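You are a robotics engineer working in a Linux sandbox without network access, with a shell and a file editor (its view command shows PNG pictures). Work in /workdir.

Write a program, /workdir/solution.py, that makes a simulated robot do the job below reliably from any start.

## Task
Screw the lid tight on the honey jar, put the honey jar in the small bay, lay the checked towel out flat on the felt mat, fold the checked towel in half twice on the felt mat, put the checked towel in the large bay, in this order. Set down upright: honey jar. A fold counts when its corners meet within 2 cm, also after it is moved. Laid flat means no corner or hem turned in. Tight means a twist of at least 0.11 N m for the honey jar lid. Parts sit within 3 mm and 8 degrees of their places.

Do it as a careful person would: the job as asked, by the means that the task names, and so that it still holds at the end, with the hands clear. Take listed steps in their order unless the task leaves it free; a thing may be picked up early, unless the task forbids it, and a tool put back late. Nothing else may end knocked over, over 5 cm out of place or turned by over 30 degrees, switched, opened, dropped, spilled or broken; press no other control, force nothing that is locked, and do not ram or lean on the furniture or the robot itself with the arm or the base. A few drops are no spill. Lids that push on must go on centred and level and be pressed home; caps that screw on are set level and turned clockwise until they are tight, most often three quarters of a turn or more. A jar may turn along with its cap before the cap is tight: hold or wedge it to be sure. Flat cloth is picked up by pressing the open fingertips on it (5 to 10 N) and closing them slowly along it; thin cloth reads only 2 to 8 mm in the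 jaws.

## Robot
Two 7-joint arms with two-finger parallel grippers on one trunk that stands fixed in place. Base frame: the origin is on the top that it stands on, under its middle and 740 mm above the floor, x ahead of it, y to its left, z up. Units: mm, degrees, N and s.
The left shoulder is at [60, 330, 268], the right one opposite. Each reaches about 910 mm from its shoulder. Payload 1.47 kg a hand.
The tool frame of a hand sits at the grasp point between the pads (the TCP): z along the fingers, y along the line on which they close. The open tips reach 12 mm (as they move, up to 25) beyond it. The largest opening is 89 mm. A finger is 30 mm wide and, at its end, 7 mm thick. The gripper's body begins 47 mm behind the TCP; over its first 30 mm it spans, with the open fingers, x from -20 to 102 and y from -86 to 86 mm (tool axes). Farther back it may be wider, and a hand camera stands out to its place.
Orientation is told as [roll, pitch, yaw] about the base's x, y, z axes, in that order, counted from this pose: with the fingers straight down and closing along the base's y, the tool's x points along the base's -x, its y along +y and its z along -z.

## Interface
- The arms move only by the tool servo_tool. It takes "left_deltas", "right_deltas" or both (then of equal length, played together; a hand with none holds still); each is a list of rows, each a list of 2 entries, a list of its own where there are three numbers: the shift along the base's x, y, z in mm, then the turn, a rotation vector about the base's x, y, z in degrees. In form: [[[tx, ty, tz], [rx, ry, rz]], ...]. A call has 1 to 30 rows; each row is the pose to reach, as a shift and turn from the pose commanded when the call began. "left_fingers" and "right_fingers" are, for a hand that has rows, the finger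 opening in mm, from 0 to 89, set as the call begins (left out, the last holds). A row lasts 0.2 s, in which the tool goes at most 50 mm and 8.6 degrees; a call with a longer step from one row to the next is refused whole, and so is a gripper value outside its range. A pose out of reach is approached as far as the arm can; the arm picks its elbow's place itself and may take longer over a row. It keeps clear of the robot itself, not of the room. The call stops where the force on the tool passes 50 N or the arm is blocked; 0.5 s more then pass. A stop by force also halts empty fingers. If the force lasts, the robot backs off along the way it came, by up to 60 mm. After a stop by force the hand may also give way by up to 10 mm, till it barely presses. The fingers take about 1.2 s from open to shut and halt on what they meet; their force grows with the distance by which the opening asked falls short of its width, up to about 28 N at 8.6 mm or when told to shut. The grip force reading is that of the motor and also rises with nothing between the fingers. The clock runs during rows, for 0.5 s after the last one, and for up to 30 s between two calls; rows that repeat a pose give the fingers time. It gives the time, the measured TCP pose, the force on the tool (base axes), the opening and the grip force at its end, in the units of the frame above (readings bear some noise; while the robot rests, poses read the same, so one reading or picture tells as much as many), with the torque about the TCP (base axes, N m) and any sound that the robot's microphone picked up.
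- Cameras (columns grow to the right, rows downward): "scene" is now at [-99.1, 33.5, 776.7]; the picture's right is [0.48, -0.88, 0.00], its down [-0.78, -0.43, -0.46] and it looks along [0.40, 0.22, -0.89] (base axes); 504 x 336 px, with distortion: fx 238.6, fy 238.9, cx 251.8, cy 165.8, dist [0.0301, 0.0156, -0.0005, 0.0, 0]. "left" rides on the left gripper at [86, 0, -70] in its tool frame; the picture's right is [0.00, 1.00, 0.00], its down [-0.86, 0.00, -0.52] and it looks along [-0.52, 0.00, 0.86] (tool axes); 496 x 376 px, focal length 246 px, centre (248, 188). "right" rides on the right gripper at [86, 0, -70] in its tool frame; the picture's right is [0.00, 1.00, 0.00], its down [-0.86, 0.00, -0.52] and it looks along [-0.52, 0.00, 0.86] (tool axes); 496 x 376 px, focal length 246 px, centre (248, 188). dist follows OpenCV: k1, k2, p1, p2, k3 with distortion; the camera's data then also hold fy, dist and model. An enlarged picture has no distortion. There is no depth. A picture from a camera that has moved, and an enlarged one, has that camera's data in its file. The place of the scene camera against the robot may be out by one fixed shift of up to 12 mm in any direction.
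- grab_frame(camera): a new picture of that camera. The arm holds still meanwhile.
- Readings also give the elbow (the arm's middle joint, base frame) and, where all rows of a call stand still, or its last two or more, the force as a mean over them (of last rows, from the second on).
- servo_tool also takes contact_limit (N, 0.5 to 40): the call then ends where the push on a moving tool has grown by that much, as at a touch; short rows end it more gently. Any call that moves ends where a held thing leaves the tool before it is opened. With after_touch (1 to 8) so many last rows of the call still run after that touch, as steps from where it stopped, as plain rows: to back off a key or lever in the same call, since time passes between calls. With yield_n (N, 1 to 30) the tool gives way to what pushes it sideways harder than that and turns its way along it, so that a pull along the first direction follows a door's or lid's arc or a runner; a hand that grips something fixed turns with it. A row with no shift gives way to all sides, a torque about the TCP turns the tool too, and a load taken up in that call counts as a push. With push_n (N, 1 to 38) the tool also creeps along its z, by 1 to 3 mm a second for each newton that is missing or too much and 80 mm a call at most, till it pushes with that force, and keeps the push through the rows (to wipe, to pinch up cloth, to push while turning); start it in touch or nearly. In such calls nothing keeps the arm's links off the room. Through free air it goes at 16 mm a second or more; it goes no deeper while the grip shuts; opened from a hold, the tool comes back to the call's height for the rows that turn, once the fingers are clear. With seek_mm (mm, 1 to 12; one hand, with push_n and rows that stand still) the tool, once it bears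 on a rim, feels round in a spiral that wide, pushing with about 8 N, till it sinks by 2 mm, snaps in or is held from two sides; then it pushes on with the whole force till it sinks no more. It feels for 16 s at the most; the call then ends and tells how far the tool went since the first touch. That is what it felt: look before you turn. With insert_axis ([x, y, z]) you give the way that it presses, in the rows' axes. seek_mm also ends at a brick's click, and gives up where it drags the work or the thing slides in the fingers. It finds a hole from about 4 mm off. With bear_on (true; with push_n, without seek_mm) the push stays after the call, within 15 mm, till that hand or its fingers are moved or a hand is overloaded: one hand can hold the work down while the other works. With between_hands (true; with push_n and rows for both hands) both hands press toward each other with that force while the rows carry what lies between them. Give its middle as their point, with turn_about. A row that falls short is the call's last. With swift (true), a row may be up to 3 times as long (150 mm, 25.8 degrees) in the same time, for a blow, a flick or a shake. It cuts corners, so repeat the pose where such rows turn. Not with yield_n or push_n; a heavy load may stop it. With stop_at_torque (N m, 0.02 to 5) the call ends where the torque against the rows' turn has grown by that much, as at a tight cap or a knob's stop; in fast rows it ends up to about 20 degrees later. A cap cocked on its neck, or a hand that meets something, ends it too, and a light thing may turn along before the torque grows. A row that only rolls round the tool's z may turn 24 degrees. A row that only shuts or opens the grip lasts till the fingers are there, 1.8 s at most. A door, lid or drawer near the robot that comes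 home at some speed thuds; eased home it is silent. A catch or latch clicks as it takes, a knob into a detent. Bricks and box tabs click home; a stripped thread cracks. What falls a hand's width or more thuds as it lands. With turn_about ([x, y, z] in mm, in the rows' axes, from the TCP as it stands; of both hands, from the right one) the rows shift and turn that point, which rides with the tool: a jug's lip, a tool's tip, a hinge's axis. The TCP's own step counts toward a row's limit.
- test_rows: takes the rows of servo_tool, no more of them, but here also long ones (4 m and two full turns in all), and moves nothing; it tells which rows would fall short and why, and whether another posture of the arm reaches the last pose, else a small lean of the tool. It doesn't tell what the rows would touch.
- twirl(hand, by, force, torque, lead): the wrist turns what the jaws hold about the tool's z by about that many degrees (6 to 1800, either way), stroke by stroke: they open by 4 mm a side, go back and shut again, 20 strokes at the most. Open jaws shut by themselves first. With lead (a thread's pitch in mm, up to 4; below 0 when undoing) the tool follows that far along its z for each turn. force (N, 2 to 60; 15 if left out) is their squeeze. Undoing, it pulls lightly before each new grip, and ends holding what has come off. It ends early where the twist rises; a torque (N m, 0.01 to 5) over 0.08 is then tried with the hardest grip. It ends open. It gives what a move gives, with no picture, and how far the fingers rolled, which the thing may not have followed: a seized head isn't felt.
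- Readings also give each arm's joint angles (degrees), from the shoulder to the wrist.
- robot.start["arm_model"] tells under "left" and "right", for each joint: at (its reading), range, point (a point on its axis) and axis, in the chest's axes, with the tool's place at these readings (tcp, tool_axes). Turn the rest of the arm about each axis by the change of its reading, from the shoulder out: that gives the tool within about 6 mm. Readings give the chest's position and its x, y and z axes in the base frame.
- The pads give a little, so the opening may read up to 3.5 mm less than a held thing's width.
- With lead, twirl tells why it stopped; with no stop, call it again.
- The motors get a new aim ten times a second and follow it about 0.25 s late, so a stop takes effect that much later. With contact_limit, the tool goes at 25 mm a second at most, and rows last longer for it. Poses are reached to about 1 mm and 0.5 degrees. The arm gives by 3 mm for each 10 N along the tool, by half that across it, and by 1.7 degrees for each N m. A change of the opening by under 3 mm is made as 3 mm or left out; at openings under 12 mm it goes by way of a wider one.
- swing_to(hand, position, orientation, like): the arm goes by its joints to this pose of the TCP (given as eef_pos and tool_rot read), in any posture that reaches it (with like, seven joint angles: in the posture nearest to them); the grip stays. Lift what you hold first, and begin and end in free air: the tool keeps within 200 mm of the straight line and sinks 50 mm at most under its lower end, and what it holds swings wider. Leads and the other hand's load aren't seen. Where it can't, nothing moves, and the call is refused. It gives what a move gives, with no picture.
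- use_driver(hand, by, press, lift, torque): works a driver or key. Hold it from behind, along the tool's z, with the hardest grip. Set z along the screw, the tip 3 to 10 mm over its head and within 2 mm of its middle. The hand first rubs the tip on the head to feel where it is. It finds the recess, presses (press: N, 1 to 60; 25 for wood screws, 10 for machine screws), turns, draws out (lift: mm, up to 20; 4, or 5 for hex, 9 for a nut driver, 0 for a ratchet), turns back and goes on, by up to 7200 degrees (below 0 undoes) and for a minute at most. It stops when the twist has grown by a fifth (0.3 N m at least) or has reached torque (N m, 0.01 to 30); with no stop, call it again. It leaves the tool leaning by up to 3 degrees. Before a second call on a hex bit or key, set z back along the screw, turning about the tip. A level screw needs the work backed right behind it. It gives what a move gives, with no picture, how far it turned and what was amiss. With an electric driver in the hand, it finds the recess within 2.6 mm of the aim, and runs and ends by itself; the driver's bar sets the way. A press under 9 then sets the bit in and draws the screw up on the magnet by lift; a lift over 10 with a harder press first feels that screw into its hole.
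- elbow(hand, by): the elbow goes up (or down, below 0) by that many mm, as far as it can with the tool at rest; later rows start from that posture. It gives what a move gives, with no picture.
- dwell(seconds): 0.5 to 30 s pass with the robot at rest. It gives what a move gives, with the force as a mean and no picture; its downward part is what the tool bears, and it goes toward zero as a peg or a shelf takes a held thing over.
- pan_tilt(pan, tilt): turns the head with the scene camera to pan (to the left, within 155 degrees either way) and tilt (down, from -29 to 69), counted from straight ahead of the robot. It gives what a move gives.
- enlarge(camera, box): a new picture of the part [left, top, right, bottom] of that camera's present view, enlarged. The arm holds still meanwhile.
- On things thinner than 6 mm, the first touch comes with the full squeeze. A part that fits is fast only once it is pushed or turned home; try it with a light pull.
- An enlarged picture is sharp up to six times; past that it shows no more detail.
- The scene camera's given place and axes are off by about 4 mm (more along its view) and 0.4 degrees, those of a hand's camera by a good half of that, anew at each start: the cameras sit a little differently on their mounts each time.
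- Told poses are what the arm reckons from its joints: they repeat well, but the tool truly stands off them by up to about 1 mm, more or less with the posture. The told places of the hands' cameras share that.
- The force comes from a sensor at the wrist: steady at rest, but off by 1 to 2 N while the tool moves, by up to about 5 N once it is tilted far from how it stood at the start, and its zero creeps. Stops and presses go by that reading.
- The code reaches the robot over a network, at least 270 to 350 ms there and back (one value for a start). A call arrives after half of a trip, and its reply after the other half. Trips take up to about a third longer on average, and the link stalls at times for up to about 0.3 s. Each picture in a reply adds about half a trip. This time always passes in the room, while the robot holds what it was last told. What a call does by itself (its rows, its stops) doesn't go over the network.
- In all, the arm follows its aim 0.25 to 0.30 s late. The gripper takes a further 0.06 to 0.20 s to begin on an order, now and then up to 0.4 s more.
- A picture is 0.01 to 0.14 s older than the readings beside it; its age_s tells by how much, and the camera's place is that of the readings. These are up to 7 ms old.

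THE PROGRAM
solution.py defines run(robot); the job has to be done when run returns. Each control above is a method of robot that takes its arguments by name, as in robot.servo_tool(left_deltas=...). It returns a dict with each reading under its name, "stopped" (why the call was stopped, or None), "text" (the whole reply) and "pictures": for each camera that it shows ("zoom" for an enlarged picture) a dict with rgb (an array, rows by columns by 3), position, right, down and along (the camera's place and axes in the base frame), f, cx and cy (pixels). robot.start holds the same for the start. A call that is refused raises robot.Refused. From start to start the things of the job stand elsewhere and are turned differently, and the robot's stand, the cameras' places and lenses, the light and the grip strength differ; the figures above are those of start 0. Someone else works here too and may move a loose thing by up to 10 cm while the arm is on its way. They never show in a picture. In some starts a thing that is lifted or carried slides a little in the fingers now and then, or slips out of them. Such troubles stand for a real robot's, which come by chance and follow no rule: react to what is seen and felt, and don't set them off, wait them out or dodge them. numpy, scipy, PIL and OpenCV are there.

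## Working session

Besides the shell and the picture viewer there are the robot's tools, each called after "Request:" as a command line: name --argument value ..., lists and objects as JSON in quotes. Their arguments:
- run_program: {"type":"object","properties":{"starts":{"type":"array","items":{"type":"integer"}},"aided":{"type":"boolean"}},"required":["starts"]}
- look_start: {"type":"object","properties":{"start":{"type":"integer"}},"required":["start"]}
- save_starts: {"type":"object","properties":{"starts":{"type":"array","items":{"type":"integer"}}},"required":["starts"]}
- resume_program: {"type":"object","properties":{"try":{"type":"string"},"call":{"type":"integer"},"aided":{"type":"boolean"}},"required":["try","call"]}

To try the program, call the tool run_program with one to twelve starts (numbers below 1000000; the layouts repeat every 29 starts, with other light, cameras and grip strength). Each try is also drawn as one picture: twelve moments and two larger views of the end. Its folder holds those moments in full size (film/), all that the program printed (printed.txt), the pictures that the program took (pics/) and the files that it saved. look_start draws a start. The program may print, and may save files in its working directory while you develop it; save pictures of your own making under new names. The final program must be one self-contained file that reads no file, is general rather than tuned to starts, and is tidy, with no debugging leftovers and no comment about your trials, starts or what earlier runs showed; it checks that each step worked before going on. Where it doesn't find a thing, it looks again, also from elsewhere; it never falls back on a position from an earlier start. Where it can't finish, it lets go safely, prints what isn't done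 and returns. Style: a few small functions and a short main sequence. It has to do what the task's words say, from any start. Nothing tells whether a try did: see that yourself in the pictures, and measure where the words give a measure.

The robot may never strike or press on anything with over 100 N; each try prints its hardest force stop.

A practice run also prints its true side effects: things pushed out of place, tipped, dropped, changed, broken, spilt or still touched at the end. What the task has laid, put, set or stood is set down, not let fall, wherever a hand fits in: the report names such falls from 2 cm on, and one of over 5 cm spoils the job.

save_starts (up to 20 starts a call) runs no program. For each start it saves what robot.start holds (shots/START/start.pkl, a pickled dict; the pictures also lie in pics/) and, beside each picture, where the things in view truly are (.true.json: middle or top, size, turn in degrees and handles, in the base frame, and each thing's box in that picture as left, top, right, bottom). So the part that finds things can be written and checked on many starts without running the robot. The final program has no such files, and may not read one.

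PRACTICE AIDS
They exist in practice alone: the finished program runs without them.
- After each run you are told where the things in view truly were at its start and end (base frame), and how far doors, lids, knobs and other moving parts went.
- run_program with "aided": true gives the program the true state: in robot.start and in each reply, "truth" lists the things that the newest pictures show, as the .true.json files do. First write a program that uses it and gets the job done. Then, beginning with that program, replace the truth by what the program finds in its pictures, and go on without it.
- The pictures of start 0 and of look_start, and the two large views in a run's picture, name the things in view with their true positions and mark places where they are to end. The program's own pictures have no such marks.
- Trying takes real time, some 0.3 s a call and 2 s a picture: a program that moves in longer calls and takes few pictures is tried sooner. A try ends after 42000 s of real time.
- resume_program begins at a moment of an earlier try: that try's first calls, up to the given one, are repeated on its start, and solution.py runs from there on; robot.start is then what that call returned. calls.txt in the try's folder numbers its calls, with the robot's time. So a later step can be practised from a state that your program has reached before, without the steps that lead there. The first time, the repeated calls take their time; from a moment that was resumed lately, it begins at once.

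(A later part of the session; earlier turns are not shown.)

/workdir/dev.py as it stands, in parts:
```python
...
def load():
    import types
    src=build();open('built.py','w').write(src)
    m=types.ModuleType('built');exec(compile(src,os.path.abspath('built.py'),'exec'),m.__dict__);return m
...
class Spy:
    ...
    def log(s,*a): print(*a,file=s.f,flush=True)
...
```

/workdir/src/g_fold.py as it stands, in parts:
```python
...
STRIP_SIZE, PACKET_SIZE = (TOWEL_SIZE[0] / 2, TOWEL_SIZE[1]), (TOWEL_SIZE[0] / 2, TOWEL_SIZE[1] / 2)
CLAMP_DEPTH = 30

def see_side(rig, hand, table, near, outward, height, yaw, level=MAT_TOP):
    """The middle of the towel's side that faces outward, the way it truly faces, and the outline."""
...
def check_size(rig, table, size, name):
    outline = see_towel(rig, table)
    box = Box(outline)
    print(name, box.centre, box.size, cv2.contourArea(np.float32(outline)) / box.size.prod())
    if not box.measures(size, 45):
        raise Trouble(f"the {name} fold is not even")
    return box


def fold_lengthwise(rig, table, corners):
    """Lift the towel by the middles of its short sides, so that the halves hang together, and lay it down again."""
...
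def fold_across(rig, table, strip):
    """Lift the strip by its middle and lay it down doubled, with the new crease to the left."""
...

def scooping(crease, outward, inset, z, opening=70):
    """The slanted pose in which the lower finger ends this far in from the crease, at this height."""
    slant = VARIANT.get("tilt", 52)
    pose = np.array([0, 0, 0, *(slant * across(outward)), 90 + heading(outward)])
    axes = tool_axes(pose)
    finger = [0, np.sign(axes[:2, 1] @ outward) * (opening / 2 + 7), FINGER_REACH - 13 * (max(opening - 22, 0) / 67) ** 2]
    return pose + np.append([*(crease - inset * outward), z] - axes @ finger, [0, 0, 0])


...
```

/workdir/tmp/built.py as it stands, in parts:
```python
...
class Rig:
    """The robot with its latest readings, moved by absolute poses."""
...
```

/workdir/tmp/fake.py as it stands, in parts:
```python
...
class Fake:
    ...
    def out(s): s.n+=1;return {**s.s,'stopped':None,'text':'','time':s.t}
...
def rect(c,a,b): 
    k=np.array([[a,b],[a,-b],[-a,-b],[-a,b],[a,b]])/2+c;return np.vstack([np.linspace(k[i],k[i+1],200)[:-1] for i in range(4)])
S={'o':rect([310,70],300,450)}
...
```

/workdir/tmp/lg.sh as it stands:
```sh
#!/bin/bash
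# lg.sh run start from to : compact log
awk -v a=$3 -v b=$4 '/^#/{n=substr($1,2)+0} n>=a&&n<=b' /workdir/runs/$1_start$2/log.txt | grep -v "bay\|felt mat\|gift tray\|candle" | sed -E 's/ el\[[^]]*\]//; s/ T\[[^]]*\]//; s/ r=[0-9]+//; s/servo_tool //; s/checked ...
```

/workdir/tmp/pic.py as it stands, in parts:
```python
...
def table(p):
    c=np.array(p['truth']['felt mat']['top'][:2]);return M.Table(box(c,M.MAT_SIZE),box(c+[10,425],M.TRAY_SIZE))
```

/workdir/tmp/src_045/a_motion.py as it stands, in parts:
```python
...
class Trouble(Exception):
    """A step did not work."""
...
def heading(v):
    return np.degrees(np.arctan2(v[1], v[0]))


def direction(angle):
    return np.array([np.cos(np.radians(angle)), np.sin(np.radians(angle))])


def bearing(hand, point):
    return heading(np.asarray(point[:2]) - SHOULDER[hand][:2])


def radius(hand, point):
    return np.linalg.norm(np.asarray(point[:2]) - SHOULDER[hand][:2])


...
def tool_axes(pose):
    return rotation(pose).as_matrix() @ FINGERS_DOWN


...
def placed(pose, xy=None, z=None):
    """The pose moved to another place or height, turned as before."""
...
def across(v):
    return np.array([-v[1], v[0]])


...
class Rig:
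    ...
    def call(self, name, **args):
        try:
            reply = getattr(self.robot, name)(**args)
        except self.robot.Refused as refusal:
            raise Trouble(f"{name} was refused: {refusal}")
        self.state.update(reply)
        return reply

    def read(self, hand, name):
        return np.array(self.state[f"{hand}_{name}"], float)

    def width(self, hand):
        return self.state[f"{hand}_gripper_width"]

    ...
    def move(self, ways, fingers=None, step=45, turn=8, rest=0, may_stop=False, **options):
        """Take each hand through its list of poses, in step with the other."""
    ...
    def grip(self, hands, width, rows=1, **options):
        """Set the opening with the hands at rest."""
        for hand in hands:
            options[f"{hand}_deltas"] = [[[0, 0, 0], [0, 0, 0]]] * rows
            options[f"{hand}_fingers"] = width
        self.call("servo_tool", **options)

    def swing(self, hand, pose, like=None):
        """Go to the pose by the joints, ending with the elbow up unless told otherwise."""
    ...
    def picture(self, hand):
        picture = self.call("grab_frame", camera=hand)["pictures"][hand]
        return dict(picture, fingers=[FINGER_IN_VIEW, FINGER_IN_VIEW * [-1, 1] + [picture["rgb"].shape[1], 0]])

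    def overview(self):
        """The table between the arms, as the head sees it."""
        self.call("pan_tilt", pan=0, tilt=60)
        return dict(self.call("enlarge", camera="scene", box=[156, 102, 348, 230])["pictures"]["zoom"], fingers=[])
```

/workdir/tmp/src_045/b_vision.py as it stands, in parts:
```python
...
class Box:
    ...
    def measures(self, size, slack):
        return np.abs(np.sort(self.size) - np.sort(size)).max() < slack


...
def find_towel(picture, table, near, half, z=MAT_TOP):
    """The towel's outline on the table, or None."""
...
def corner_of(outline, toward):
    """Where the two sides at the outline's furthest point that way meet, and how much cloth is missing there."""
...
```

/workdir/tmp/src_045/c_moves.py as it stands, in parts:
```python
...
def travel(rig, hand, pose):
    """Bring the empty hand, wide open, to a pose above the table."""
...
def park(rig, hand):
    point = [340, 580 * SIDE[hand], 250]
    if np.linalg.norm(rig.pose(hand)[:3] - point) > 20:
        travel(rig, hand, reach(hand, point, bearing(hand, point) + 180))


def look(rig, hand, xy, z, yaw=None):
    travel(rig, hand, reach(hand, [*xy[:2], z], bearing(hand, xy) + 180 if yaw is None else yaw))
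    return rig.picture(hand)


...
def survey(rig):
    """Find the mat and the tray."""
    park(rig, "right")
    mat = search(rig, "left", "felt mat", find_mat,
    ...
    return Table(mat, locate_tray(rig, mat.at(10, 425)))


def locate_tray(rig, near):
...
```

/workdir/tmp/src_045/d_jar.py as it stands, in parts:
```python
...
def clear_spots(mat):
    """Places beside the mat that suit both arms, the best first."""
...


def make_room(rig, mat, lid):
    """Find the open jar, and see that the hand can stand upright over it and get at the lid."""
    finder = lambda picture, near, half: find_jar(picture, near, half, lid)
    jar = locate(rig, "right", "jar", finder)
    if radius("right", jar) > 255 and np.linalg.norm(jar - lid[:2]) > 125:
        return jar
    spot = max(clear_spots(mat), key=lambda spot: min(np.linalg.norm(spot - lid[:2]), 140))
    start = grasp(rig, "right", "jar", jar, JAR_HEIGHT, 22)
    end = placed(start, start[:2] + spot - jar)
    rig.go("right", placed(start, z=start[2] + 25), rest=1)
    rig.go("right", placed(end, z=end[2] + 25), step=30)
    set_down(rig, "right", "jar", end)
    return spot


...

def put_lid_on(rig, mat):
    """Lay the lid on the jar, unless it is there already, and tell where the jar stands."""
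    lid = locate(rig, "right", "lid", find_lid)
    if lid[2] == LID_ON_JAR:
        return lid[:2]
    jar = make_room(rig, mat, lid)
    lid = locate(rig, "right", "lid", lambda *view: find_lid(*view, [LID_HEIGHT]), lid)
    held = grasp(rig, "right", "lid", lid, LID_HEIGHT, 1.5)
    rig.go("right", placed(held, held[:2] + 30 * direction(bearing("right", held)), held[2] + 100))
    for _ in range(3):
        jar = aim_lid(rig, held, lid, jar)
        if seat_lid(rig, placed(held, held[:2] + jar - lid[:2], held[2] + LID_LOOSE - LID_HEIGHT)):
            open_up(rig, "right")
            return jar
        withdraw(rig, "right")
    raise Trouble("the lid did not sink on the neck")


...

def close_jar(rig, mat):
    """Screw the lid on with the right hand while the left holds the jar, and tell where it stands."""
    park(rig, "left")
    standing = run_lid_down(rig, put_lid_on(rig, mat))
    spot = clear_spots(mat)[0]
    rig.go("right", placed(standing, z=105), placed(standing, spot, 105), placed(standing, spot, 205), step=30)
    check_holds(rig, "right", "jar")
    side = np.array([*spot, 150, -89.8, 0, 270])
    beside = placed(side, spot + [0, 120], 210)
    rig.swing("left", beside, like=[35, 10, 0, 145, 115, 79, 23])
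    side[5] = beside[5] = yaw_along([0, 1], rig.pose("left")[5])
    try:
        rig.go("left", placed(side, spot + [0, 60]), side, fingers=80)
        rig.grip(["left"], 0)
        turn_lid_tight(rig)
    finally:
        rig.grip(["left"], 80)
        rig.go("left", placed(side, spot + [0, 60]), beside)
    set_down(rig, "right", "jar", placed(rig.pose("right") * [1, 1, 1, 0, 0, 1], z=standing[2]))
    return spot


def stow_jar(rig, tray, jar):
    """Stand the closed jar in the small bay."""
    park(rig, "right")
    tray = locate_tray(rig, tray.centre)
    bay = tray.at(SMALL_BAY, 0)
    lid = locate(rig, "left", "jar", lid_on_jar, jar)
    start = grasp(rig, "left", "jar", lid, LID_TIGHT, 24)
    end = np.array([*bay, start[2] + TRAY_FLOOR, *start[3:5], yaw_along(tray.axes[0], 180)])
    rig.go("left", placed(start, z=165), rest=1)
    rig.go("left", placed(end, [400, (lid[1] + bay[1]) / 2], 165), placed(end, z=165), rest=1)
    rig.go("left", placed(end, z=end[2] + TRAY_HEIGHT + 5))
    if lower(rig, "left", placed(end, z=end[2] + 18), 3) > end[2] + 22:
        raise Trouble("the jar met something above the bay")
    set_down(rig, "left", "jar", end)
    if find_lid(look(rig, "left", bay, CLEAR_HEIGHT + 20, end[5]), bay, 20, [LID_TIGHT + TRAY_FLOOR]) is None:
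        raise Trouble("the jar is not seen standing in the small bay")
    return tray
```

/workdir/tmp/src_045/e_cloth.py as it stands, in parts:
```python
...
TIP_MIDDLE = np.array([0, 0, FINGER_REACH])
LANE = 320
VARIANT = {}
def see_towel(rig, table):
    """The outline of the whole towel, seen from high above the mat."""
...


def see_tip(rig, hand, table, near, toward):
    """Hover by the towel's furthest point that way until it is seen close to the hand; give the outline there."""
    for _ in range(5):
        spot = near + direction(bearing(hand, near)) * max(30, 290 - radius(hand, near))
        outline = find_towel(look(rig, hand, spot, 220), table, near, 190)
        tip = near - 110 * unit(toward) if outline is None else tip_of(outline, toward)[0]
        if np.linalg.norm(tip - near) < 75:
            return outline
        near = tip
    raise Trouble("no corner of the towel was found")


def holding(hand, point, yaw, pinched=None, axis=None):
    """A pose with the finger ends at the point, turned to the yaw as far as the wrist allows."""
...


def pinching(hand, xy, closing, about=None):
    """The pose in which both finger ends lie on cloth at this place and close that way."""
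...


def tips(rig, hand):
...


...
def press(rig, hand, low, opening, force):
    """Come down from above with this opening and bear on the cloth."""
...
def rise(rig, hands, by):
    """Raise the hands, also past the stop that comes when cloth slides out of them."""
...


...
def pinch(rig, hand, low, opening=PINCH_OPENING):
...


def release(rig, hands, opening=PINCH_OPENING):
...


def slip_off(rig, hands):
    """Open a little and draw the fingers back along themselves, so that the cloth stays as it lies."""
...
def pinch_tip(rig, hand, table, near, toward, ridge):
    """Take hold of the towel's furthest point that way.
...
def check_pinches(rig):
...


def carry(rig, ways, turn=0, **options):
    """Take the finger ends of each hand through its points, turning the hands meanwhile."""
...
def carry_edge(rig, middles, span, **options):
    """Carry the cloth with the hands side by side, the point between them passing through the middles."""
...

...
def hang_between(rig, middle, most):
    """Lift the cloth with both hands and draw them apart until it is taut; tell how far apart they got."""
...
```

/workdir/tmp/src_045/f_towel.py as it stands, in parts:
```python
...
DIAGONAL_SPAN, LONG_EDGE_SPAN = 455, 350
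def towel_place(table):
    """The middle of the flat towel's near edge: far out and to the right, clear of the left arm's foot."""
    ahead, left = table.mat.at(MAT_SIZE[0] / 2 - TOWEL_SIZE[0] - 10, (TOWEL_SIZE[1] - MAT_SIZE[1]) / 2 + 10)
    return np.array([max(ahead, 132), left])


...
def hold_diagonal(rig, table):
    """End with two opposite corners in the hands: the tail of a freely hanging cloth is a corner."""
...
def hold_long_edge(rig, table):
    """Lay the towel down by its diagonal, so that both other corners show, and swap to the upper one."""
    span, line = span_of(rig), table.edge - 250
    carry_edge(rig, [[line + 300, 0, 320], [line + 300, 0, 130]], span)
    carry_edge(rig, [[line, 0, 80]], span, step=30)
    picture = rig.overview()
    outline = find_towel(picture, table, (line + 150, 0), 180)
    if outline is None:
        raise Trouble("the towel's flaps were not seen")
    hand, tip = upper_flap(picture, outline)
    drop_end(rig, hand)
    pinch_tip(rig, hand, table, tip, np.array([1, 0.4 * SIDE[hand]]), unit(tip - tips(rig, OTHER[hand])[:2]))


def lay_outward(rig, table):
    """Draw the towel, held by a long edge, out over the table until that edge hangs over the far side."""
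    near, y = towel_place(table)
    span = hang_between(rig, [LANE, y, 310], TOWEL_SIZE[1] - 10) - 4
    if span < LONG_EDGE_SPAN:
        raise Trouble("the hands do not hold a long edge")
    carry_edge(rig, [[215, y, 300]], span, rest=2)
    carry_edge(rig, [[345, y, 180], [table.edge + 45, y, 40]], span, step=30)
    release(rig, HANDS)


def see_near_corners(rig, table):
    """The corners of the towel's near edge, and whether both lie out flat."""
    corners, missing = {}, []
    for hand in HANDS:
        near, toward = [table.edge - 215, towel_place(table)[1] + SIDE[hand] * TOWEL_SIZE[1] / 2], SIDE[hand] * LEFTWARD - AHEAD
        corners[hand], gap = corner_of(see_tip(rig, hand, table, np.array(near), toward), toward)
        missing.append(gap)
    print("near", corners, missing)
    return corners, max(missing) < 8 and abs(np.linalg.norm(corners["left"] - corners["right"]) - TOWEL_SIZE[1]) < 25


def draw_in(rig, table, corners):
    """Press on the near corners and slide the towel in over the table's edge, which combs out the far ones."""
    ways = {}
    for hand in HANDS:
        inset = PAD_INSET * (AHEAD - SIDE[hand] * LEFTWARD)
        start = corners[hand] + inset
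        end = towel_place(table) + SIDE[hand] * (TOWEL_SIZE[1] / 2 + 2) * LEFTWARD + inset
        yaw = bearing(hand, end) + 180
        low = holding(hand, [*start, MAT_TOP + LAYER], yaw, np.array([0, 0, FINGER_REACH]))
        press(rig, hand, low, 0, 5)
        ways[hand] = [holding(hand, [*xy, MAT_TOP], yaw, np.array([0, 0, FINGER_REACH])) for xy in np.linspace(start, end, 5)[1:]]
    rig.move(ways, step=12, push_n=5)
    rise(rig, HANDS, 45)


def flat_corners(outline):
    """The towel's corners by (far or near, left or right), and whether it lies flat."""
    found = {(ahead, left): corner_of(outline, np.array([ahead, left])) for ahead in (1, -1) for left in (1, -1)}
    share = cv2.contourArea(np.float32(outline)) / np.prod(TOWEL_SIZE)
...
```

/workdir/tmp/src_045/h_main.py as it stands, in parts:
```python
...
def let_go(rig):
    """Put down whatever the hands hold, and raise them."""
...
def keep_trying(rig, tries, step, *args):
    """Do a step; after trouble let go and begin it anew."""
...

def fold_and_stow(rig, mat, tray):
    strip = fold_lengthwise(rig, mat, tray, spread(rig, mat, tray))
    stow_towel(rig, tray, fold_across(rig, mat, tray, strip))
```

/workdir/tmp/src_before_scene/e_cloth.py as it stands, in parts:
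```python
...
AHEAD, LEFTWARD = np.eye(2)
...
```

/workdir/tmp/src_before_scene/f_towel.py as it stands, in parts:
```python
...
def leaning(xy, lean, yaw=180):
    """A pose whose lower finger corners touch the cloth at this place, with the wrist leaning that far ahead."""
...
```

View /workdir/tmp/m.png

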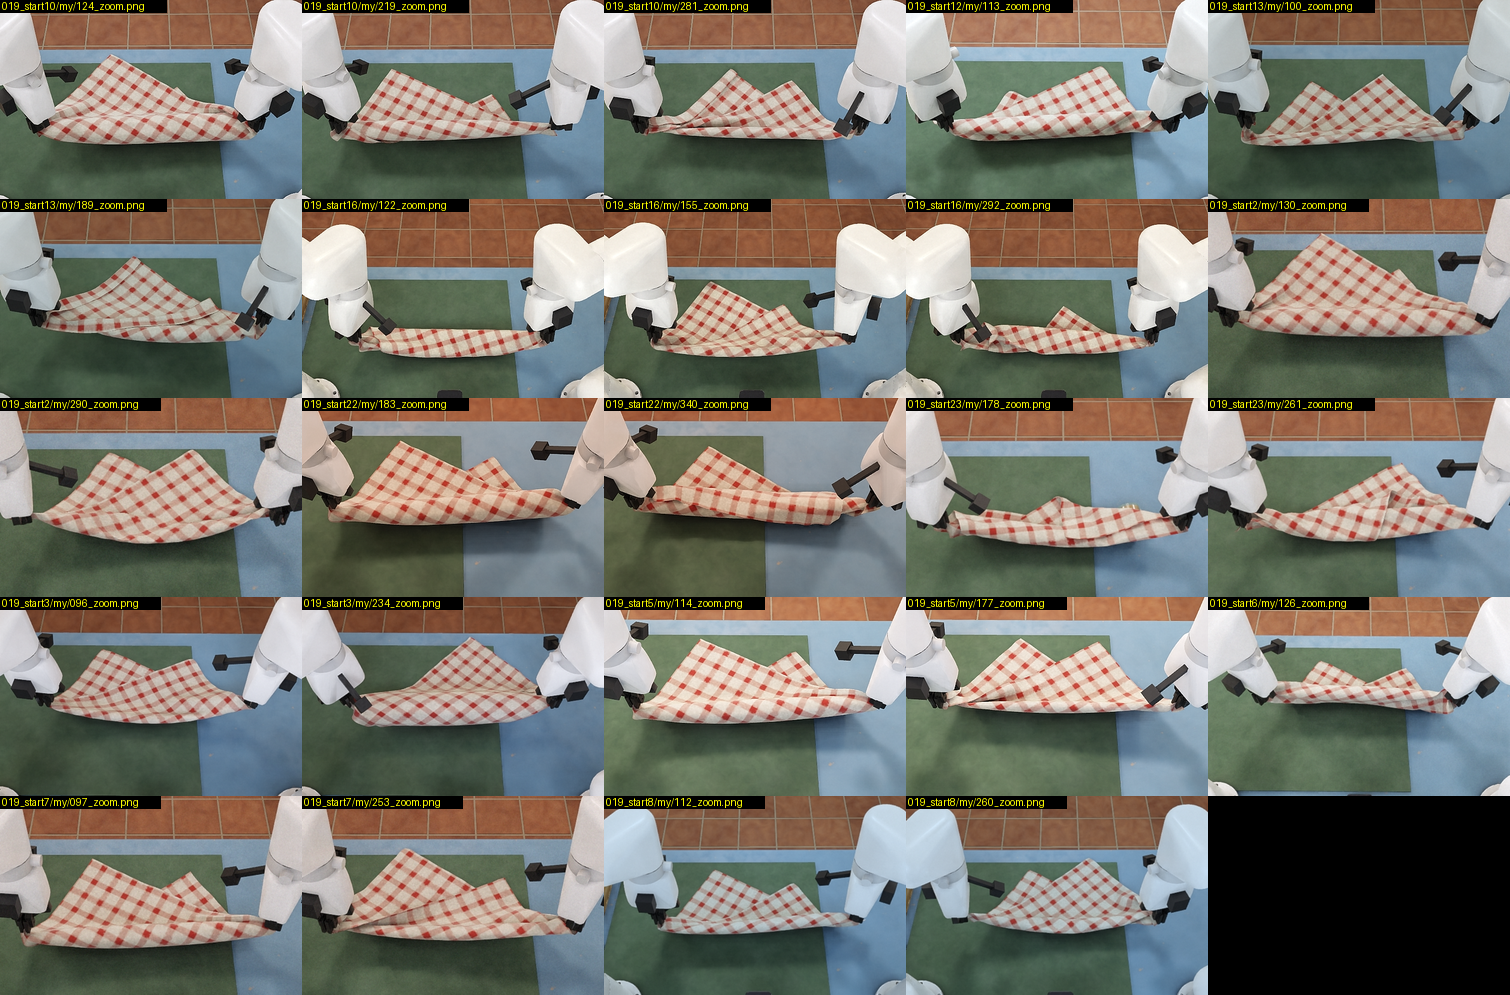

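```bash
cd /workdir; (tmp/lg.sh 019 10 151 161; tmp/lg.sh 019 7 124 134;  tmp/lg.sh 019 5 141 150) | sed -E 's/t=[0-9.]+ //; s/w=[0-9./]+//g' | grep -v "travel\|withdraw" | cut -c1-330
```

```text
#151 press<draw_in left=0  l [275.1 275. 105.8] [ 1 -5 158] F[-0.7 -0.4 -0.2]  j7=-8 
#152 press<draw_in   l [275. 274.9 30.2] [ 0 -5 158] F[-0.9 -0.3 1.1]  j7=-7  * [[535,296,-66],[549,-148,-85],[293,-163,6],[271,288,4]] open=0.79 top=9 
#153 press<draw_in push_n=5 left=0  l [275.6 274.6 30.2] [ 0 -4 158] F[ 0.2 -0.1 1.7]  j7=-7  * [[535,296,-66],[549,-148,-85],[293,-163,6],[273,289,4]] open=0.79 top=10 
#154 press<draw_in right=0  r [ 301.8 -154.8 104. ] [ 0 0 -120] F[-0.4 -0.1 0.5]  j7=-22 
#155 press<draw_in   r [ 302.6 -155.2 28.7] [ 0 0 -120] F[-0.3 0.3 1. ]  j7=-22  * [[535,296,-66],[549,-148,-85],[293,-163,4],[273,289,4]] open=0.79 top=10 
#156 press<draw_in push_n=5 right=0  r [ 302.5 -155.3 28.4] [ 0 0 -120] F[-0.1 -1. 3.2]  j7=-22  * [[535,296,-66],[549,-148,-85],[293,-163,4],[273,289,4]] open=0.79 top=9 
#157 draw_in<spread push_n=5  l [181.4 280.9 31.4] [ 0 -28 158] F[4.6 1.2 7.8]  j7=-2  r [ 170.1 -141.3 29.7] [ 0 -6 -120] F[1.9 0.3 4.5]  j7=-3  * [[541,212,-58],[472,-224,1],[158,-147,5],[276,295,4]] open=0.97 top=13 
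#158 rise<draw_in   l [177.2 282.4 73.6] [ 0 -28 158] F[ 0. -0.4 -0.2]  j7=-2  r [ 169.5 -142.7 73.5] [ 0 -6 -120] F[-0.3 0.1 0.3]  j7=-4  * [[541,212,-58],[472,-224,1],[158,-143,5],[276,295,4]] open=0.97 top=13 

#124 press<draw_in left=0  l [279.6 286. 104.8] [ 1 -5 156] F[ 0.1 0.1 -0.5]  j7=-11 
#125 press<draw_in   l [280.6 286. 30.5] [ 1 -5 156] F[ 0.2 0.2 -0.1]  j7=-11  * [[540,290,-68],[539,-156,-65],[272,-158,4],[273,298,4]] open=0.83 top=8 
#126 press<draw_in push_n=5 left=0  l [281.3 286.5 29.5] [ 1 -5 156] F[-15.4 0.2 33.1]  j7=-12  * [[539,290,-68],[539,-156,-65],[272,-158,4],[273,298,4]] open=0.83 top=8 
#127 press<draw_in right=0  r [ 285.8 -144.8 104.7] [ 0 0 -121] F[ 0.4 -0.4 0. ]  j7=-18  * [[539,290,-68],[539,-156,-65],[272,-158,4],[273,299,4]] open=0.83 top=8 
#128 press<draw_in   r [ 286.9 -144.3 28.9] [ 0 0 -121] F[0. 0.6 1.3]  j7=-18  * [[539,290,-68],[539,-156,-65],[273,-158,4],[273,299,4]] open=0.83 top=8 
#129 press<draw_in push_n=5 right=0  r [ 286.9 -144.2 29.1] [ 0 0 -121] F[0.1 0.7 1.1]  j7=-18 
#130 draw_in<spread push_n=5  l [181.1 276.9 33.1] [ 0 -26 156] F[ 2.9 -0.3 6.8]  j7=-1  r [ 172.3 -145.4 30.1] [ 0 -7 -121] F[2.8 0.2 4.7]  j7=-3  * [[503,283,2],[483,-172,11],[157,-160,4],[176,293,4]] open=1.0 top=11 
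#131 rise<draw_in   l [177.9 277.6 75.1] [ 0 -27 156] F[-0.2 -0.1 -1. ]  j7=-1  r [ 170.9 -146.4 74.2] [ 0 -7 -121] F[ 0. -0.2 -0.1]  j7=-3 

#141 press<draw_in left=0  l [324.7 336.6 104.3] [ 0 0 -179] F[-0.5 -0.4 0.2]  j7=0 
#142 press<draw_in   l [324.4 337.2 29.4] [ 0 0 -178] F[-0.2 0.2 0.9]  j7=0  * [[584,345,-67],[585,-104,-65],[324,-107,7],[319,346,4]] open=0.83 top=8 
#143 press<draw_in push_n=5 left=0  l [325.3 337.2 29.4] [ 0 0 -178] F[-0.4 -0.4 2.1]  j7=0  * [[583,345,-67],[585,-104,-65],[324,-107,7],[319,346,4]] open=0.83 top=9 
#144 press<draw_in right=0  r [328.6 -98.1 103.9] [ 0 0 -124] F[ 0.4 0.6 -1. ]  j7=-15  ! stopped in row 3 (left hand): the force on the tool passed its limit at 60 N (the readings are from after the stop)  * [[583,345,-67],[585,-104,-65],[324,-107,7],[319,347,4]] open=0.83 top=8 >>> fold_and_stow: stopped in row 3 (left hand): 
#145 open_up<let_go left=70  l [324.1 337.8 29.4] [ 0 0 -178] F[-0.5 -0.1 -0.2]  j7=0  * [[582,346,-65],[585,-104,-65],[324,-107,7],[319,328,4]] open=0.82 top=19 
#147 open_up<let_go right=70  r [328.5 -98.2 103.8] [ 0 0 -124] F[ 0.6 0.7 -0.9]  j7=-15 
```

```bash
cd /workdir; python3 - <<'EOF'
import re,glob,json,numpy as np
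from numpy import array
np.set_printoptions(precision=0,suppress=True,linewidth=200)
for d in sorted(glob.glob('runs/019_start*'),key=lambda d:int(d.split('start')[-1])):
    last=None
    for l in open(d+'/log.txt'):
        if '* checked towel' in l:last=np.array(json.loads(l.split('checked towel')[1].split(' open')[0]))
        if l.startswith('>>> flat'):
            s=l.split()[2];f=eval(l[l.index('{'):]);c=[f[k][0] for k in((1,1),(1,-1),(-1,-1),(-1,1))]
            err=[c[i]-last[np.argmin(np.linalg.norm(last[:,:2]-c[i],axis=1)),:2] for i in range(4)]
            print(d.split('start')[-1],s,np.array([np.linalg.norm(c[i]-c[(i+1)%4]) for i in range(4)]),np.array([f[k][1] for k in f]),str(np.array(err).round().astype(int).tolist()).replace(' ',''))
        if l.startswith('>>> near'):
            f=eval(l[l.index('{'):l.index('}')+1]);c=[f['left'],f['right']]
            err=[c[i]-last[np.argmin(np.linalg.norm(last[:,:2]-c[i],axis=1)),:2] for i in range(2)]
            print('      near',round(np.linalg.norm(c[0]-c[1])),str(np.array(err).round().astype(int).tolist()).replace(' ',''))
EOF
```

```text
      near 452 [[-1,-5],[2,-1]]
2 1.095 [460. 335. 463. 300.] [0. 6. 2. 5.] [[-20,3],[7,-9],[-3,-8],[2,-1]]
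      near 453 [[-9,3],[-3,-1]]
3 1.123 [465. 332. 456. 332.] [6. 5. 4. 3.] [[1,3],[-2,-7],[-8,-4],[-6,4]]
      near 457 [[-6,-2],[-3,-4]]
3 1.124 [470. 333. 454. 333.] [7. 6. 3. 1.] [[2,5],[-1,-11],[-8,-7],[-5,-1]]
      near 459 [[-6,2],[-7,-3]]
      near 382 [[-22,73],[-5,-7]]
      near 410 [[-1,-5],[-4,-4]]
      near 458 [[-3,2],[-6,-4]]
5 1.125 [463. 331. 458. 332.] [5. 4. 4. 3.] [[0,5],[1,-2],[-4,-7],[-6,7]]
      near 455 [[-7,1],[2,2]]
7 1.143 [469. 337. 463. 336.] [5. 4. 3. 3.] [[-3,7],[2,-7],[-8,-6],[-12,3]]
      near 454 [[-4,-2],[-6,-1]]
8 1.095 [458. 327. 451. 323.] [3. 4. 2. 2.] [[-7,0],[-4,-4],[-6,-3],[-7,-4]]
      near 453 [[-3,-2],[-5,2]]
8 1.073 [449. 329. 446. 306.] [2. 6. 2. 3.] [[-18,-4],[-2,-7],[-6,-2],[0,-5]]
      near 455 [[-10,2],[-3,-4]]
10 1.06 [469. 330. 468. 263.] [2. 4. 4. 2.] [[-18,26],[-1,-4],[-8,-6],[-8,9]]
      near 465 [[-5,4],[0,-7]]
      near 459 [[-18,27],[1,-1]]
      near 458 [[1,3],[1,-1]]
      near 429 [[-7,39],[-3,-4]]
13 1.03 [422. 331. 430. 321.] [2. 3. 1. 1.] [[9,30],[4,-2],[0,-6],[7,33]]
      near 458 [[-11,17],[-2,-6]]
      near 456 [[-3,2],[-1,-6]]
16 1.036 [465. 340. 466. 255.] [0. 6. 3. 4.] [[-21,12],[7,-8],[-9,-9],[2,2]]
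      near 460 [[-5,1],[0,-1]]
22 1.123 [464. 328. 458. 332.] [4. 3. 4. 1.] [[-6,4],[-2,-4],[-4,-4],[-10,4]]
```

```bash
cd /workdir; cp -r src tmp/src_057; python3 - <<'EOF'
import re
def sub(f,a,b,n=1):
    s=open(f).read();assert a in s,(f,a);open(f,'w').write(s.replace(a,b,n) if n else s.replace(a,b))
# ---- cloth
sub('src/e_cloth.py','''        spot = near + direction(bearing(hand, near)) * max(30, 290 - radius(hand, near))
''','''        spot = near + direction(bearing(hand, near)) * max(30, 290 - radius(hand, near))
        spot = np.maximum(spot * [1, SIDE[hand]], [230, -220]) * [1, SIDE[hand]]
''')
# ---- spread
f='src/f_towel.py'
sub(f,'max(ahead, 132)','max(ahead, 108)')
sub(f,'''    carry_edge(rig, [[line, 0, 80]], span, step=30)
''','''    carry_edge(rig, [[line + 60, 0, 70], [line - 20, 0, 40]], span, step=30)
''')
s=open(f).read()
s=s[:s.index('def lay_outward')]+'''def lay_outward(rig, table):
    """Draw the towel, held by a long edge, out over the table until that edge hangs over the far side."""
    y = towel_place(table)[1]
    span = hang_between(rig, [LANE, y, 310], TOWEL_SIZE[1] - 10) - 4
    if span < LONG_EDGE_SPAN:
        raise Trouble("the hands do not hold a long edge")
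    carry_edge(rig, [[215, y, 300]], span, rest=2)
    carry_edge(rig, [[345, y, 180], [table.edge + 45, y, 40]], span, step=30)
    outline = find_towel(rig.overview(), table, (table.edge - 150, y), 200)
    trails = [table.edge - np.min(outline[np.abs(outline[:, 1] - y - aside) < 10, 0], initial=table.edge)
              for aside in (-110, 0, 110)] if outline is not None else [0]
    print("trails", trails)
    if np.mean(trails) < 190:
        raise Trouble("too little of the towel lies on the table to let it go")
    release(rig, HANDS)


def see_near_corners(rig, table, ahead):
    """The corners of the towel's near edge, or None unless that edge lies out flat."""
    corners, missing = {}, []
    for hand in HANDS:
        near, toward = [ahead, towel_place(table)[1] + SIDE[hand] * TOWEL_SIZE[1] / 2], SIDE[hand] * LEFTWARD - AHEAD
        corners[hand], gap = corner_of(see_tip(rig, hand, table, np.array(near), toward), toward)
        missing.append(gap)
    print("near", corners, missing)
    return corners, max(missing) < 8 and abs(np.linalg.norm(corners["left"] - corners["right"]) - TOWEL_SIZE[1] - 8) < 17


def draw_in(rig, table, corners):
    """Press on the near corners and slide the towel in over the table's edge, which combs out the far ones."""
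    ways = {}
    for hand in HANDS:
        goal = towel_place(table) + SIDE[hand] * (TOWEL_SIZE[1] / 2 + 3) * LEFTWARD
        spot = goal + [24, -SIDE[hand] * 36]
        while radius(hand, spot) < 125:
            spot[1] -= SIDE[hand] * 5
        ways[hand] = [pinching(hand, spot, LEFTWARD)]
        press(rig, hand, ways[hand][0] + [*(corners[hand] - goal), 0, 0, 0, 0], 30, 6)
        ways[hand][0][2] = rig.pose(hand)[2]
    rig.move(ways, step=12, push_n=7)
    rise(rig, HANDS, 45)


def flat_corners(outline):
    """The towel's corners by (far or near, left or right), and whether it lies flat."""
    found = {key: corner_of(outline, np.array(key)) for key in ((1, 1), (1, -1), (-1, -1), (-1, 1))}
    corners, missing = (np.array(column) for column in zip(*found.values()))
    sides = np.linalg.norm(corners - np.roll(corners, 1, 0), axis=1) - np.tile(TOWEL_SIZE, 2)
    share = cv2.contourArea(np.float32(outline)) / np.prod(TOWEL_SIZE)
    print("flat", round(share, 3), sides, missing)
    return dict(zip(found, corners)), share > 1 and missing.max() < 10 and -9 < sides.min() and sides.max() < 28


def spread(rig, table):
    """Lay the towel out flat on the mat, and tell where its corners are."""
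    hold_diagonal(rig, table)
    hold_long_edge(rig, table)
    for _ in range(4):
        lay_outward(rig, table)
        edge, smooth = see_near_corners(rig, table, table.edge - 215)
        ahead = -1
        if smooth:
            draw_in(rig, table, edge)
            corners, flat = flat_corners(see_towel(rig, table))
            if flat:
                return corners
            edge, ahead = {hand: corners[1, SIDE[hand]] for hand in HANDS}, 1
        for hand in HANDS:
            pinch_tip(rig, hand, table, edge[hand], np.array([0.6 * ahead, SIDE[hand]]), LEFTWARD)
    raise Trouble("the towel does not lie flat")
'''
open(f,'w').write(s)
# ---- stow
f='src/g_fold.py'
s=open(f).read()
s=s[:s.index('def scooping')]+'''def scooping(xy, outward, z):
    """The slanted pose, open toward the cloth, in which the lower finger ends at this place and height."""
    pose = np.array([0, 0, 0, *(52 * across(outward)), 90 + heading(outward)])
    axes = tool_axes(pose)
    finger = [0, np.sign(axes[:2, 1] @ outward) * (CLAMP_OPENING / 2 + 7), FINGER_REACH - 7]
    return pose + np.append([*xy, z] - axes @ finger, [0, 0, 0])


def pinch_crease_end(rig, corner, outward):
    """Pinch the packet's corner where all its layers join."""
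    inward = across(outward) * -1
    for opening in VARIANT.get("openings", (32, 44, 56)):
        low = leaning(corner + 9 * inward - (opening / 2 - 8) * outward, -inward, 22, 360 + heading(inward))
        travel(rig, "right", low + [-60, -120, 120, 0, 0, 0])
        rig.go("right", low + [-25, 0, 75, 0, 0, 0], fingers=opening)
        if pinch(rig, "right", low, opening):
            return
    raise Trouble("the folded towel's corner could not be pinched")


def clamp_packet(rig, table, packet):
    """Take all four layers flat between the left pads, while the right hand raises the crease by one end."""
    crease, outward, outline = see_side(rig, "left", table, packet.at(0, packet.size[1] / 2 - 20), LEFTWARD, 170, 180, 9)
    spot = crease - CLAMP_ASIDE * across(outward)
    rig.go("left", scooping(spot + 70 * outward, outward, 90), fingers=CLAMP_OPENING)
    pinch_crease_end(rig, corner_of(outline, 0.6 * outward + across(outward))[0], outward)
    pinched = rig.pose("right")
    rig.go("right", pinched + [*(-10 * outward), 46, 0, 0, 0], step=20)
    check_pinches(rig)
    rig.go("left", scooping(spot + 30 * outward, outward, MAT_TOP + 10))
    rig.picture("left")
    rig.go("left", *(scooping(spot - inset * outward, outward, MAT_TOP + 3) for inset in (-15, VARIANT.get("depth", 32))), step=12)
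    rig.go("right", placed(pinched, z=pinched[2] + 5), step=15)
    slip_off(rig, ["right"])
    rig.go("right", rig.pose("right") + [-30, -150, 50, 0, 0, 0])
    park(rig, "right")
    rig.grip(["left"], 0)
    rig.picture("left")
    rig.pinched["left"] = TIP_MIDDLE
    print("clamp", rig.width("left"))
    start = tips(rig, "left")[:2]
    carry(rig, {"left": [[*(start - inset * outward), z] for inset, z in ((10, 90), (60, 190), (80, 290))]}, step=30)


def lay_in_bay(rig, tray):
    """Lay the hanging towel in the large bay, drawing it over the near wall, which keeps its layers together."""
    wall, turn = -TRAY_SIZE[0] / 2, VARIANT.get("turn", 90)
    path = [[*tray.at(wall + ahead, CLAMP_ASIDE * turn / 90), z]
            for ahead, z in ((-30, 275), (-30, 220), (10, 208), (70, 168), (190, 70), (250, 20))]
    yaw = 180 + turn + heading(tray.axes[0])
    rig.swing("left", holding("left", path[0], yaw, TIP_MIDDLE))
    rig.call("dwell", seconds=1.5)
    rig.picture("left")
    rig.go("left", *(holding("left", point, yaw, TIP_MIDDLE) for point in path[1:]), step=20)
    check_pinches(rig)
    rig.picture("left")
    slip_off(rig, ["left"])
    look(rig, "left", tray.at(LARGE_BAY + 80, 0), 240, 180)
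    print("laid")
'''
s=s.replace('CLAMP_DEPTH = 30','CLAMP_OPENING, CLAMP_ASIDE = 70, 15')
s=s.replace('''    if not box.measures(size, 45):''','''    if not box.measures(np.add(size, 11), 15):''')
open(f,'w').write(s)
for a,b in (('rig, mat, lid)','rig, table, lid)'),('clear_spots(mat), key','clear_spots(table.mat), key'),('def put_lid_on(rig, mat)','def put_lid_on(rig, table)'),('def close_jar(rig, mat)','def close_jar(rig, table)'),('put_lid_on(rig, mat))','put_lid_on(rig, table))'),('clear_spots(mat)[0]','clear_spots(table.mat)[0]'),
 ('def stow_jar(rig, tray, jar)','def stow_jar(rig, table, jar)'),('    tray = locate_tray(rig, tray.centre)\n    bay','    tray = table.tray = locate_tray(rig, table.tray.centre)\n    bay'),('''small bay")
    return tray''','''small bay")'''),
 ('''    rig.go("left", placed(start, z=165), rest=1)
    rig.go("left", placed(end, [400, (lid[1] + bay[1]) / 2], 165), placed(end, z=165), rest=1)
''','''    height = start[2] + 65
    rig.go("left", placed(start, z=height), rest=1)
    rig.go("left", placed(end, [400, (lid[1] + bay[1]) / 2], height), placed(end, z=height), step=35, rest=1)
''')):
    sub('src/d_jar.py',a,b,0)
f='src/h_main.py'
s=open(f).read()
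s=s[:s.index('def fold_and_stow')]+'''def fold_and_stow(rig, table):
    strip = fold_lengthwise(rig, table, spread(rig, table))
    clamp_packet(rig, table, fold_across(rig, table, strip))
    lay_in_bay(rig, table.tray)
'''
open(f,'w').write(s)
EOF
tmp/lg.sh 019 23 40 85 | sed -E 's/t=[0-9.]+ //; s/F\[[^]]*\]//g' | grep -A9 "stow_jar.*left=0" | cut -c1-420; python3 tmp/st.py 019 '>>> first' | cut -c1-150; grep -h ">>> first" runs/019_start{2,3,5,7,8,10,13,16,22}/log.txt
```

```text
#75 grasp<stow_jar left=0  l [ 350.5 -135.4 49.2] [ 0 0 122]  w=51.1/27.1 j7=0  * honey jar [348,-132,31] yaw=-2 tilt=0  * honey jar lid [348,-132,58] yaw=-43 tilt=0 
#76 stow_jar<keep_trying   l [ 350.3 -135.4 164.9] [ 0 0 122]  w=28.3/1.0 j7=0  ! stopped in row 4 (left hand): the held thing left the tool  * honey jar [289,-138,26] yaw=-85 tilt=90  * honey jar lid [262,-141,26] yaw=-84 tilt=90 >>> stow_jar: stopped in row 4 (left hand): the held thing left the tool 
#77 open_up<let_go left=70  l [ 350.1 -135.5 164.9] [ 0 0 122]  w=69.9/0.1 j7=0  * honey jar [289,-138,25] yaw=-84 tilt=90  * honey jar lid [261,-141,25] yaw=-84 tilt=90 
#78 open_up<let_go right=70  r [ 340.3 -579.9 250. ] [ 0 0 138]  w=69.5/0.0 j7=0 
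#79 swing_to travel<look   l [400.1 633. 400.2] [ 0 0 -180]  w=69.9/0.1 j7=-40 
#80 travel<look left=89  l [399.9 633.1 400.1] [ 0 0 -180]  w=88.7/0.0 j7=-41 
#81 grab_frame look<search camera=left 
#82 swing_to travel<look   l [ 350.6 -129.1 140.2] [ 0 0 122]  w=88.7/0.0 j7=0 
#83 grab_frame look<locate camera=left 
#84 swing_to travel<look   l [ 419.8 -230. 329. ] [ 10 4 -170]  w=88.7/0.1 j7=66 
2 #209 first  [[483,275,7],[467,-178,5],[467,-171,4],[449,286,5]] open=0.52 top=20 [453, 7, 457, 35]
3 #164 first  [[511,348,6],[513,-106,5],[512,-110,4],[511,347,5]] open=0.52 top=11 [454, 4, 457, 1]
3 #302 first  [[511,-103,8],[511,349,12],[511,351,4],[511,-108,4]] open=0.51 top=14 [452, 8, 459, 6]
5 #301 first  [[509,-107,4],[509,350,7],[508,351,8],[511,-103,5]] open=0.52 top=11 [457, 1, 454, 4]
7 #165 first  [[459,290,8],[459,-164,13],[460,-168,6],[459,291,6]] open=0.51 top=13 [454, 8, 459, 2]
8 #180 first  [[460,294,13],[462,-160,5],[460,-164,4],[459,293,4]] open=0.52 top=13 [454, 4, 457, 9]
10 #192 first  [[490,258,4],[458,-196,2],[457,-176,4],[417,278,11]] open=0.55 top=20 [455, 20, 455, 76]
13 #257 first  [[463,-160,4],[463,231,4],[462,233,10],[465,-160,5]] open=0.46 top=16 [391, 6, 393, 2]
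16 #250 first  [[412,-192,1],[447,261,7],[375,284,11],[413,-170,4]] open=0.56 top=20 [454, 75, 455, 22]
22 #251 first  [[511,452,6],[511,-3,9],[510,-8,4],[510,450,4]] open=0.53 top=9 [455, 7, 458, 3]
>>> first [397.6  49. ] [184.5 472.5] 0.9211769260549748
>>> first [431.  118.3] [171.8 469.9] 0.9620885697912032
>>> first [431.3 118.1] [175.1 469.6] 0.9387608152074868
>>> first [427.8 122.7] [175.5 469.5] 0.9494963141450848
>>> first [377.6  61.5] [174.6 469.3] 0.9504893081515274
>>> first [379.3  62.9] [170.5 461.6] 0.9478200499873647
>>> first [388.8  44.2] [202.5 486. ] 0.8701188843164152
>>> first [385.9  51. ] [175.1 433.7] 0.9404536696678795
>>> first [348.3  42.1] [201. 486.] 0.8699672931638106
>>> first [430.2 222.1] [172.5 466.5] 0.9585209951664698
```

```bash
cd /workdir; python3 - <<'EOF'
import json,glob
tops=[]
for f in glob.glob('shots/*/pics/*scene.true.json')+glob.glob('shots/*/*scene*.true.json'):
    d=json.load(open(f));L=d if isinstance(d,list) else d.get('things',d.get('truth',[]))
    for t in L:
        if t['name']=='checked towel':tops.append(t['top_z'])
print(sorted(tops))
EOF
cat > tmp/batch.py <<'EOF'
import sys,os,traceback,time;sys.path.insert(0,'/workdir');sys.path.insert(0,'/workdir/tmp')
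import dev, numpy as np, json
def run(robot):
    cfg=json.load(open('/workdir/tmp/batch.json'))
    M=dev.load();spy=dev.Spy(robot,limit=cfg['minutes']*60);rig=M.Rig(spy)
    M.print=lambda *a:(print(*a) if str(a[0]).startswith(('TROUBLE','DONE')) else None,spy.log('>>>',*a))
    M.VARIANT.update(cfg['variants'].get(os.getcwd().split('start')[-1],{}));M.print('VARIANT',M.VARIANT)
    def attempt(n,step,*a):
        try:return M.keep_trying(rig,n,step,*a)
        except M.Trouble as t:M.print('TROUBLE',t,[f.name for f in traceback.extract_tb(t.__traceback__)][2:])
    try:
        table=M.survey(rig)
        jar=attempt(3,M.close_jar,table)
        if jar is not None:attempt(2,M.stow_jar,table,jar)
        attempt(3,M.fold_and_stow,table)
        M.print('DONE')
    except dev.Late:M.print('TROUBLE late')
EOF
cp solution.py tmp/sol_exp.py; cat tmp/fake.py | head -60
```

```text
[72.0, 72.0, 73.0, 73.0, 73.0, 74.0, 74.0, 74.0, 74.0, 74.0, 76.0, 76.0, 76.0, 76.0, 76.0, 76.0, 77.0, 77.0, 78.0, 78.0, 78.0, 79.0, 79.0, 80.0, 80.0, 81.0, 82.0, 83.0, 83.0, 83.0, 83.0, 83.0, 83.0, 84.0, 84.0, 84.0, 85.0, 86.0, 89.0, 89.0]
# dry run with a kinematic stand-in, to catch plain coding errors
import sys,os,pickle;sys.path.insert(0,'/workdir');os.chdir('/workdir/tmp')
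import dev,numpy as np,vis,glob
from scipy.spatial.transform import Rotation as R
M=dev.load()
class B(M.Box):
    def __init__(s,c,size): s.centre=np.array(c,float);s.size=np.array(size,float);s.axes=np.eye(2)
class Fake:
    class Refused(Exception):pass
    def __init__(s):
        s.start=pickle.load(open('/workdir/shots/0/start.pkl','rb'));s.s={k:v for k,v in s.start.items() if k.startswith(('left','right'))};s.t=0;s.w=50;s.tq=0;s.n=0
    def setp(s,h,p,r):
        s.s[h+'_eef_pos']=list(p);s.s[h+'_tool_rot']=list(r.as_euler('xyz',degrees=True))
    def out(s): s.n+=1;return {**s.s,'stopped':None,'text':'','time':s.t}
    def servo_tool(s,**k):
        for h in M.HANDS:
            rows=k.get(h+'_deltas')
            if not rows: continue
            assert len(rows)<=30
            P=np.array([[0,0,0]]+[r[0] for r in rows]);Q=R.from_rotvec([[0,0,0]]+[r[1] for r in rows],degrees=True)
            assert np.linalg.norm(np.diff(P,axis=0),axis=1).max()<=50
            d=np.degrees((Q[1:]*Q[:-1].inv()).magnitude()).max();assert d<=8.6 or 'push_n' in k,d
            s.setp(h,np.add(s.s[h+'_eef_pos'],rows[-1][0]),Q[-1]*R.from_euler('xyz',s.s[h+'_tool_rot'],degrees=True))
            j=list(s.s[h+'_joint angles']);j[6]+=M.SIDE[h]*sum((Q[i+1]*Q[i].inv()).as_rotvec(degrees=True)[2] for i in range(len(rows)));s.s[h+'_joint angles']=j
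            if h+'_fingers' in k: s.s[h+'_gripper_width']=k[h+'_fingers'] or s.w
            if 'push_n' in k: s.s[h+'_force']=[0,0,-2.2]
            if 'stop_at_torque' in k: s.s[h+'_ft_torque']=[0,0,.2]
        s.t+=len(k.get('left_deltas') or k['right_deltas'])*.2+.9
        return s.out()
    def swing_to(s,hand,position,orientation,like):
        s.setp(hand,position,R.from_euler('xyz',orientation,degrees=True));s.s[hand+'_joint angles']=like;s.t+=3.5;return s.out()
    def grab_frame(s,camera): return {'pictures':{camera:None}}
import warnings;warnings.simplefilter('ignore')
f=Fake();rig=M.Rig(f);mat=B((265,110),(410,550));tray=B((275,535),(400,244))
M.find_mat=lambda p:mat;M.find_tray=lambda p:tray
M.find_lid=lambda p,near,half,levels=(12,):np.array([200.,-200,levels[0]]) if half>200 else np.array([*near[:2],levels[0]],float)
M.find_honey=lambda p,near,lid:np.array(near[:2],float)
M.find_jar=lambda p,near,half,lid=None:np.array([230.,-300]) if half>200 else np.array(near[:2],float)
def rect(c,a,b): 
    k=np.array([[a,b],[a,-b],[-a,-b],[-a,b],[a,b]])/2+c;return np.vstack([np.linspace(k[i],k[i+1],200)[:-1] for i in range(4)])
S={'o':rect([310,70],300,450)}
M.find_towel=lambda p,tray,near,half:S['o']
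M.Rig.picture=lambda s,h:None;M.Rig.overview=lambda s:None
M.upper_flap=lambda p,o:('right',np.array([480.,-90]))
def see_tip(rig,hand,tray,near,toward):
    M.look(rig,hand,near,220);return rect(near-np.where(toward>=0,1,-1)*[100,100],200,200)
M.see_tip=see_tip
if __name__=='__main__':
  for comb in(0,1):
    M.VARIANT.update(comb=comb,peel=20);f.w=50;f.t=0;f.s['right_force']=[0,0,0];f.s['right_ft_torque']=[0,0,0];S['o']=rect([310,70],300,450)
    mat,tray=M.survey(rig);jar=M.close_jar(rig,mat);tray=M.stow_jar(rig,tray,jar);print(f.t,f.n);f.w=6
    corners=M.spread(rig,mat,tray);print(f.t)
    cs=M.check_size
    M.check_size=lambda *a:(S.update(o=rect([385,70],150,450)),cs(*a))[1]
    strip=M.fold_lengthwise(rig,mat,tray,corners)
    M.check_size=lambda *a:(S.update(o=rect([350,70],225,150) if comb else rect([385,0],150,225)),cs(*a))[1]
    M.stow_towel(rig,tray,M.fold_across(rig,mat,tray,strip));print(f.t,f.n);M.check_size=cs;M.let_go(rig)
```

```bash
cd /workdir; sed -i 's/height = start\[2\] + 65/height = start[2] + 95/' src/d_jar.py; python3 - <<'EOF'
s=open('tmp/fake.py').read()
s=s[:s.index("if __name__")]+'''M.View=lambda *a:type('V',(),{'rgb':np.zeros((3,3,3))})
M.Rig.picture=lambda s,h:{'rgb':np.ones((3,3,3))}
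Fake.dwell=lambda s,**k:s.out()
M.find_towel=lambda p,tray,near,half,z=0:S['o']
if __name__=='__main__':
    f.w=50;S['o']=rect([310,70],333,460)
    table=M.survey(rig);jar=M.close_jar(rig,table);M.stow_jar(rig,table,jar);print(f.t,f.n);f.w=4
    corners=M.spread(rig,table);print(f.t)
    cs=M.check_size
    M.check_size=lambda *a:(S.update(o=rect([385,70],170,460)),cs(*a))[1]
    strip=M.fold_lengthwise(rig,table,corners)
    M.check_size=lambda *a:(S.update(o=rect([340,100],170,235)),cs(*a))[1]
    M.clamp_packet(rig,table,M.fold_across(rig,table,strip));M.lay_in_bay(rig,table.tray);print(f.t,f.n);M.check_size=cs;M.let_go(rig)
'''
open('tmp/fake.py','w').write(s)
EOF
python3 tmp/fake.py 2>&1 | cut -c1-200 | tail -30
```

```text
121.59999999999992 66
span 470.0
span 442.0
trails [np.float64(356.5), np.float64(356.5), np.float64(356.5)]
near {'left': array([285., 297.]), 'right': array([ 285., -155.])} [np.float64(0.0), np.float64(0.0)]
flat 1.043 [8. 8. 8. 8.] [0. 0. 0. 0.]
237.2
side [array([143.5, 300. ]), array([476.5, 300. ])]
side [array([ 476.5, -160. ]), array([ 143.5, -160. ])]
span 444.0
first [385.  70.] [170. 460.] 1.0000001658564304
side [array([470., 300.]), array([ 470., -160.])]
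beneath 0.0 4
second [340. 100.] [170. 235.] 1.0000001298620513
side [array([255. , 217.5]), array([425. , 217.5])]
clamp 4
laid
393.8000000000005 205
```

```bash
cd /workdir; python3 - <<'EOF'
import json
S=[0,1,4,9,11,14,15,17,19,20,21,26]
V={str(s):{'turn':[90,-90][k%2],'openings':[[32,44,56],[44,56],[32,44,56]][k%3]} for k,s in enumerate(S)}
json.dump({'minutes':95,'variants':V},open('tmp/batch.json','w'));print(V)
EOF
cp tmp/batch.py solution.py
```

```text
{'0': {'turn': 90, 'openings': [32, 44, 56]}, '1': {'turn': -90, 'openings': [44, 56]}, '4': {'turn': 90, 'openings': [32, 44, 56]}, '9': {'turn': -90, 'openings': [32, 44, 56]}, '11': {'turn': 90, 'openings': [44, 56]}, '14': {'turn': -90, 'openings': [32, 44, 56]}, '15': {'turn': 90, 'openings': [32, 44, 56]}, '17': {'turn': -90, 'openings': [44, 56]}, '19': {'turn': 90, 'openings': [32, 44, 56]}, '20': {'turn': -90, 'openings': [32, 44, 56]}, '21': {'turn': 90, 'openings': [44, 56]}, '26': {'turn': -90, 'openings': [32, 44, 56]}}
```

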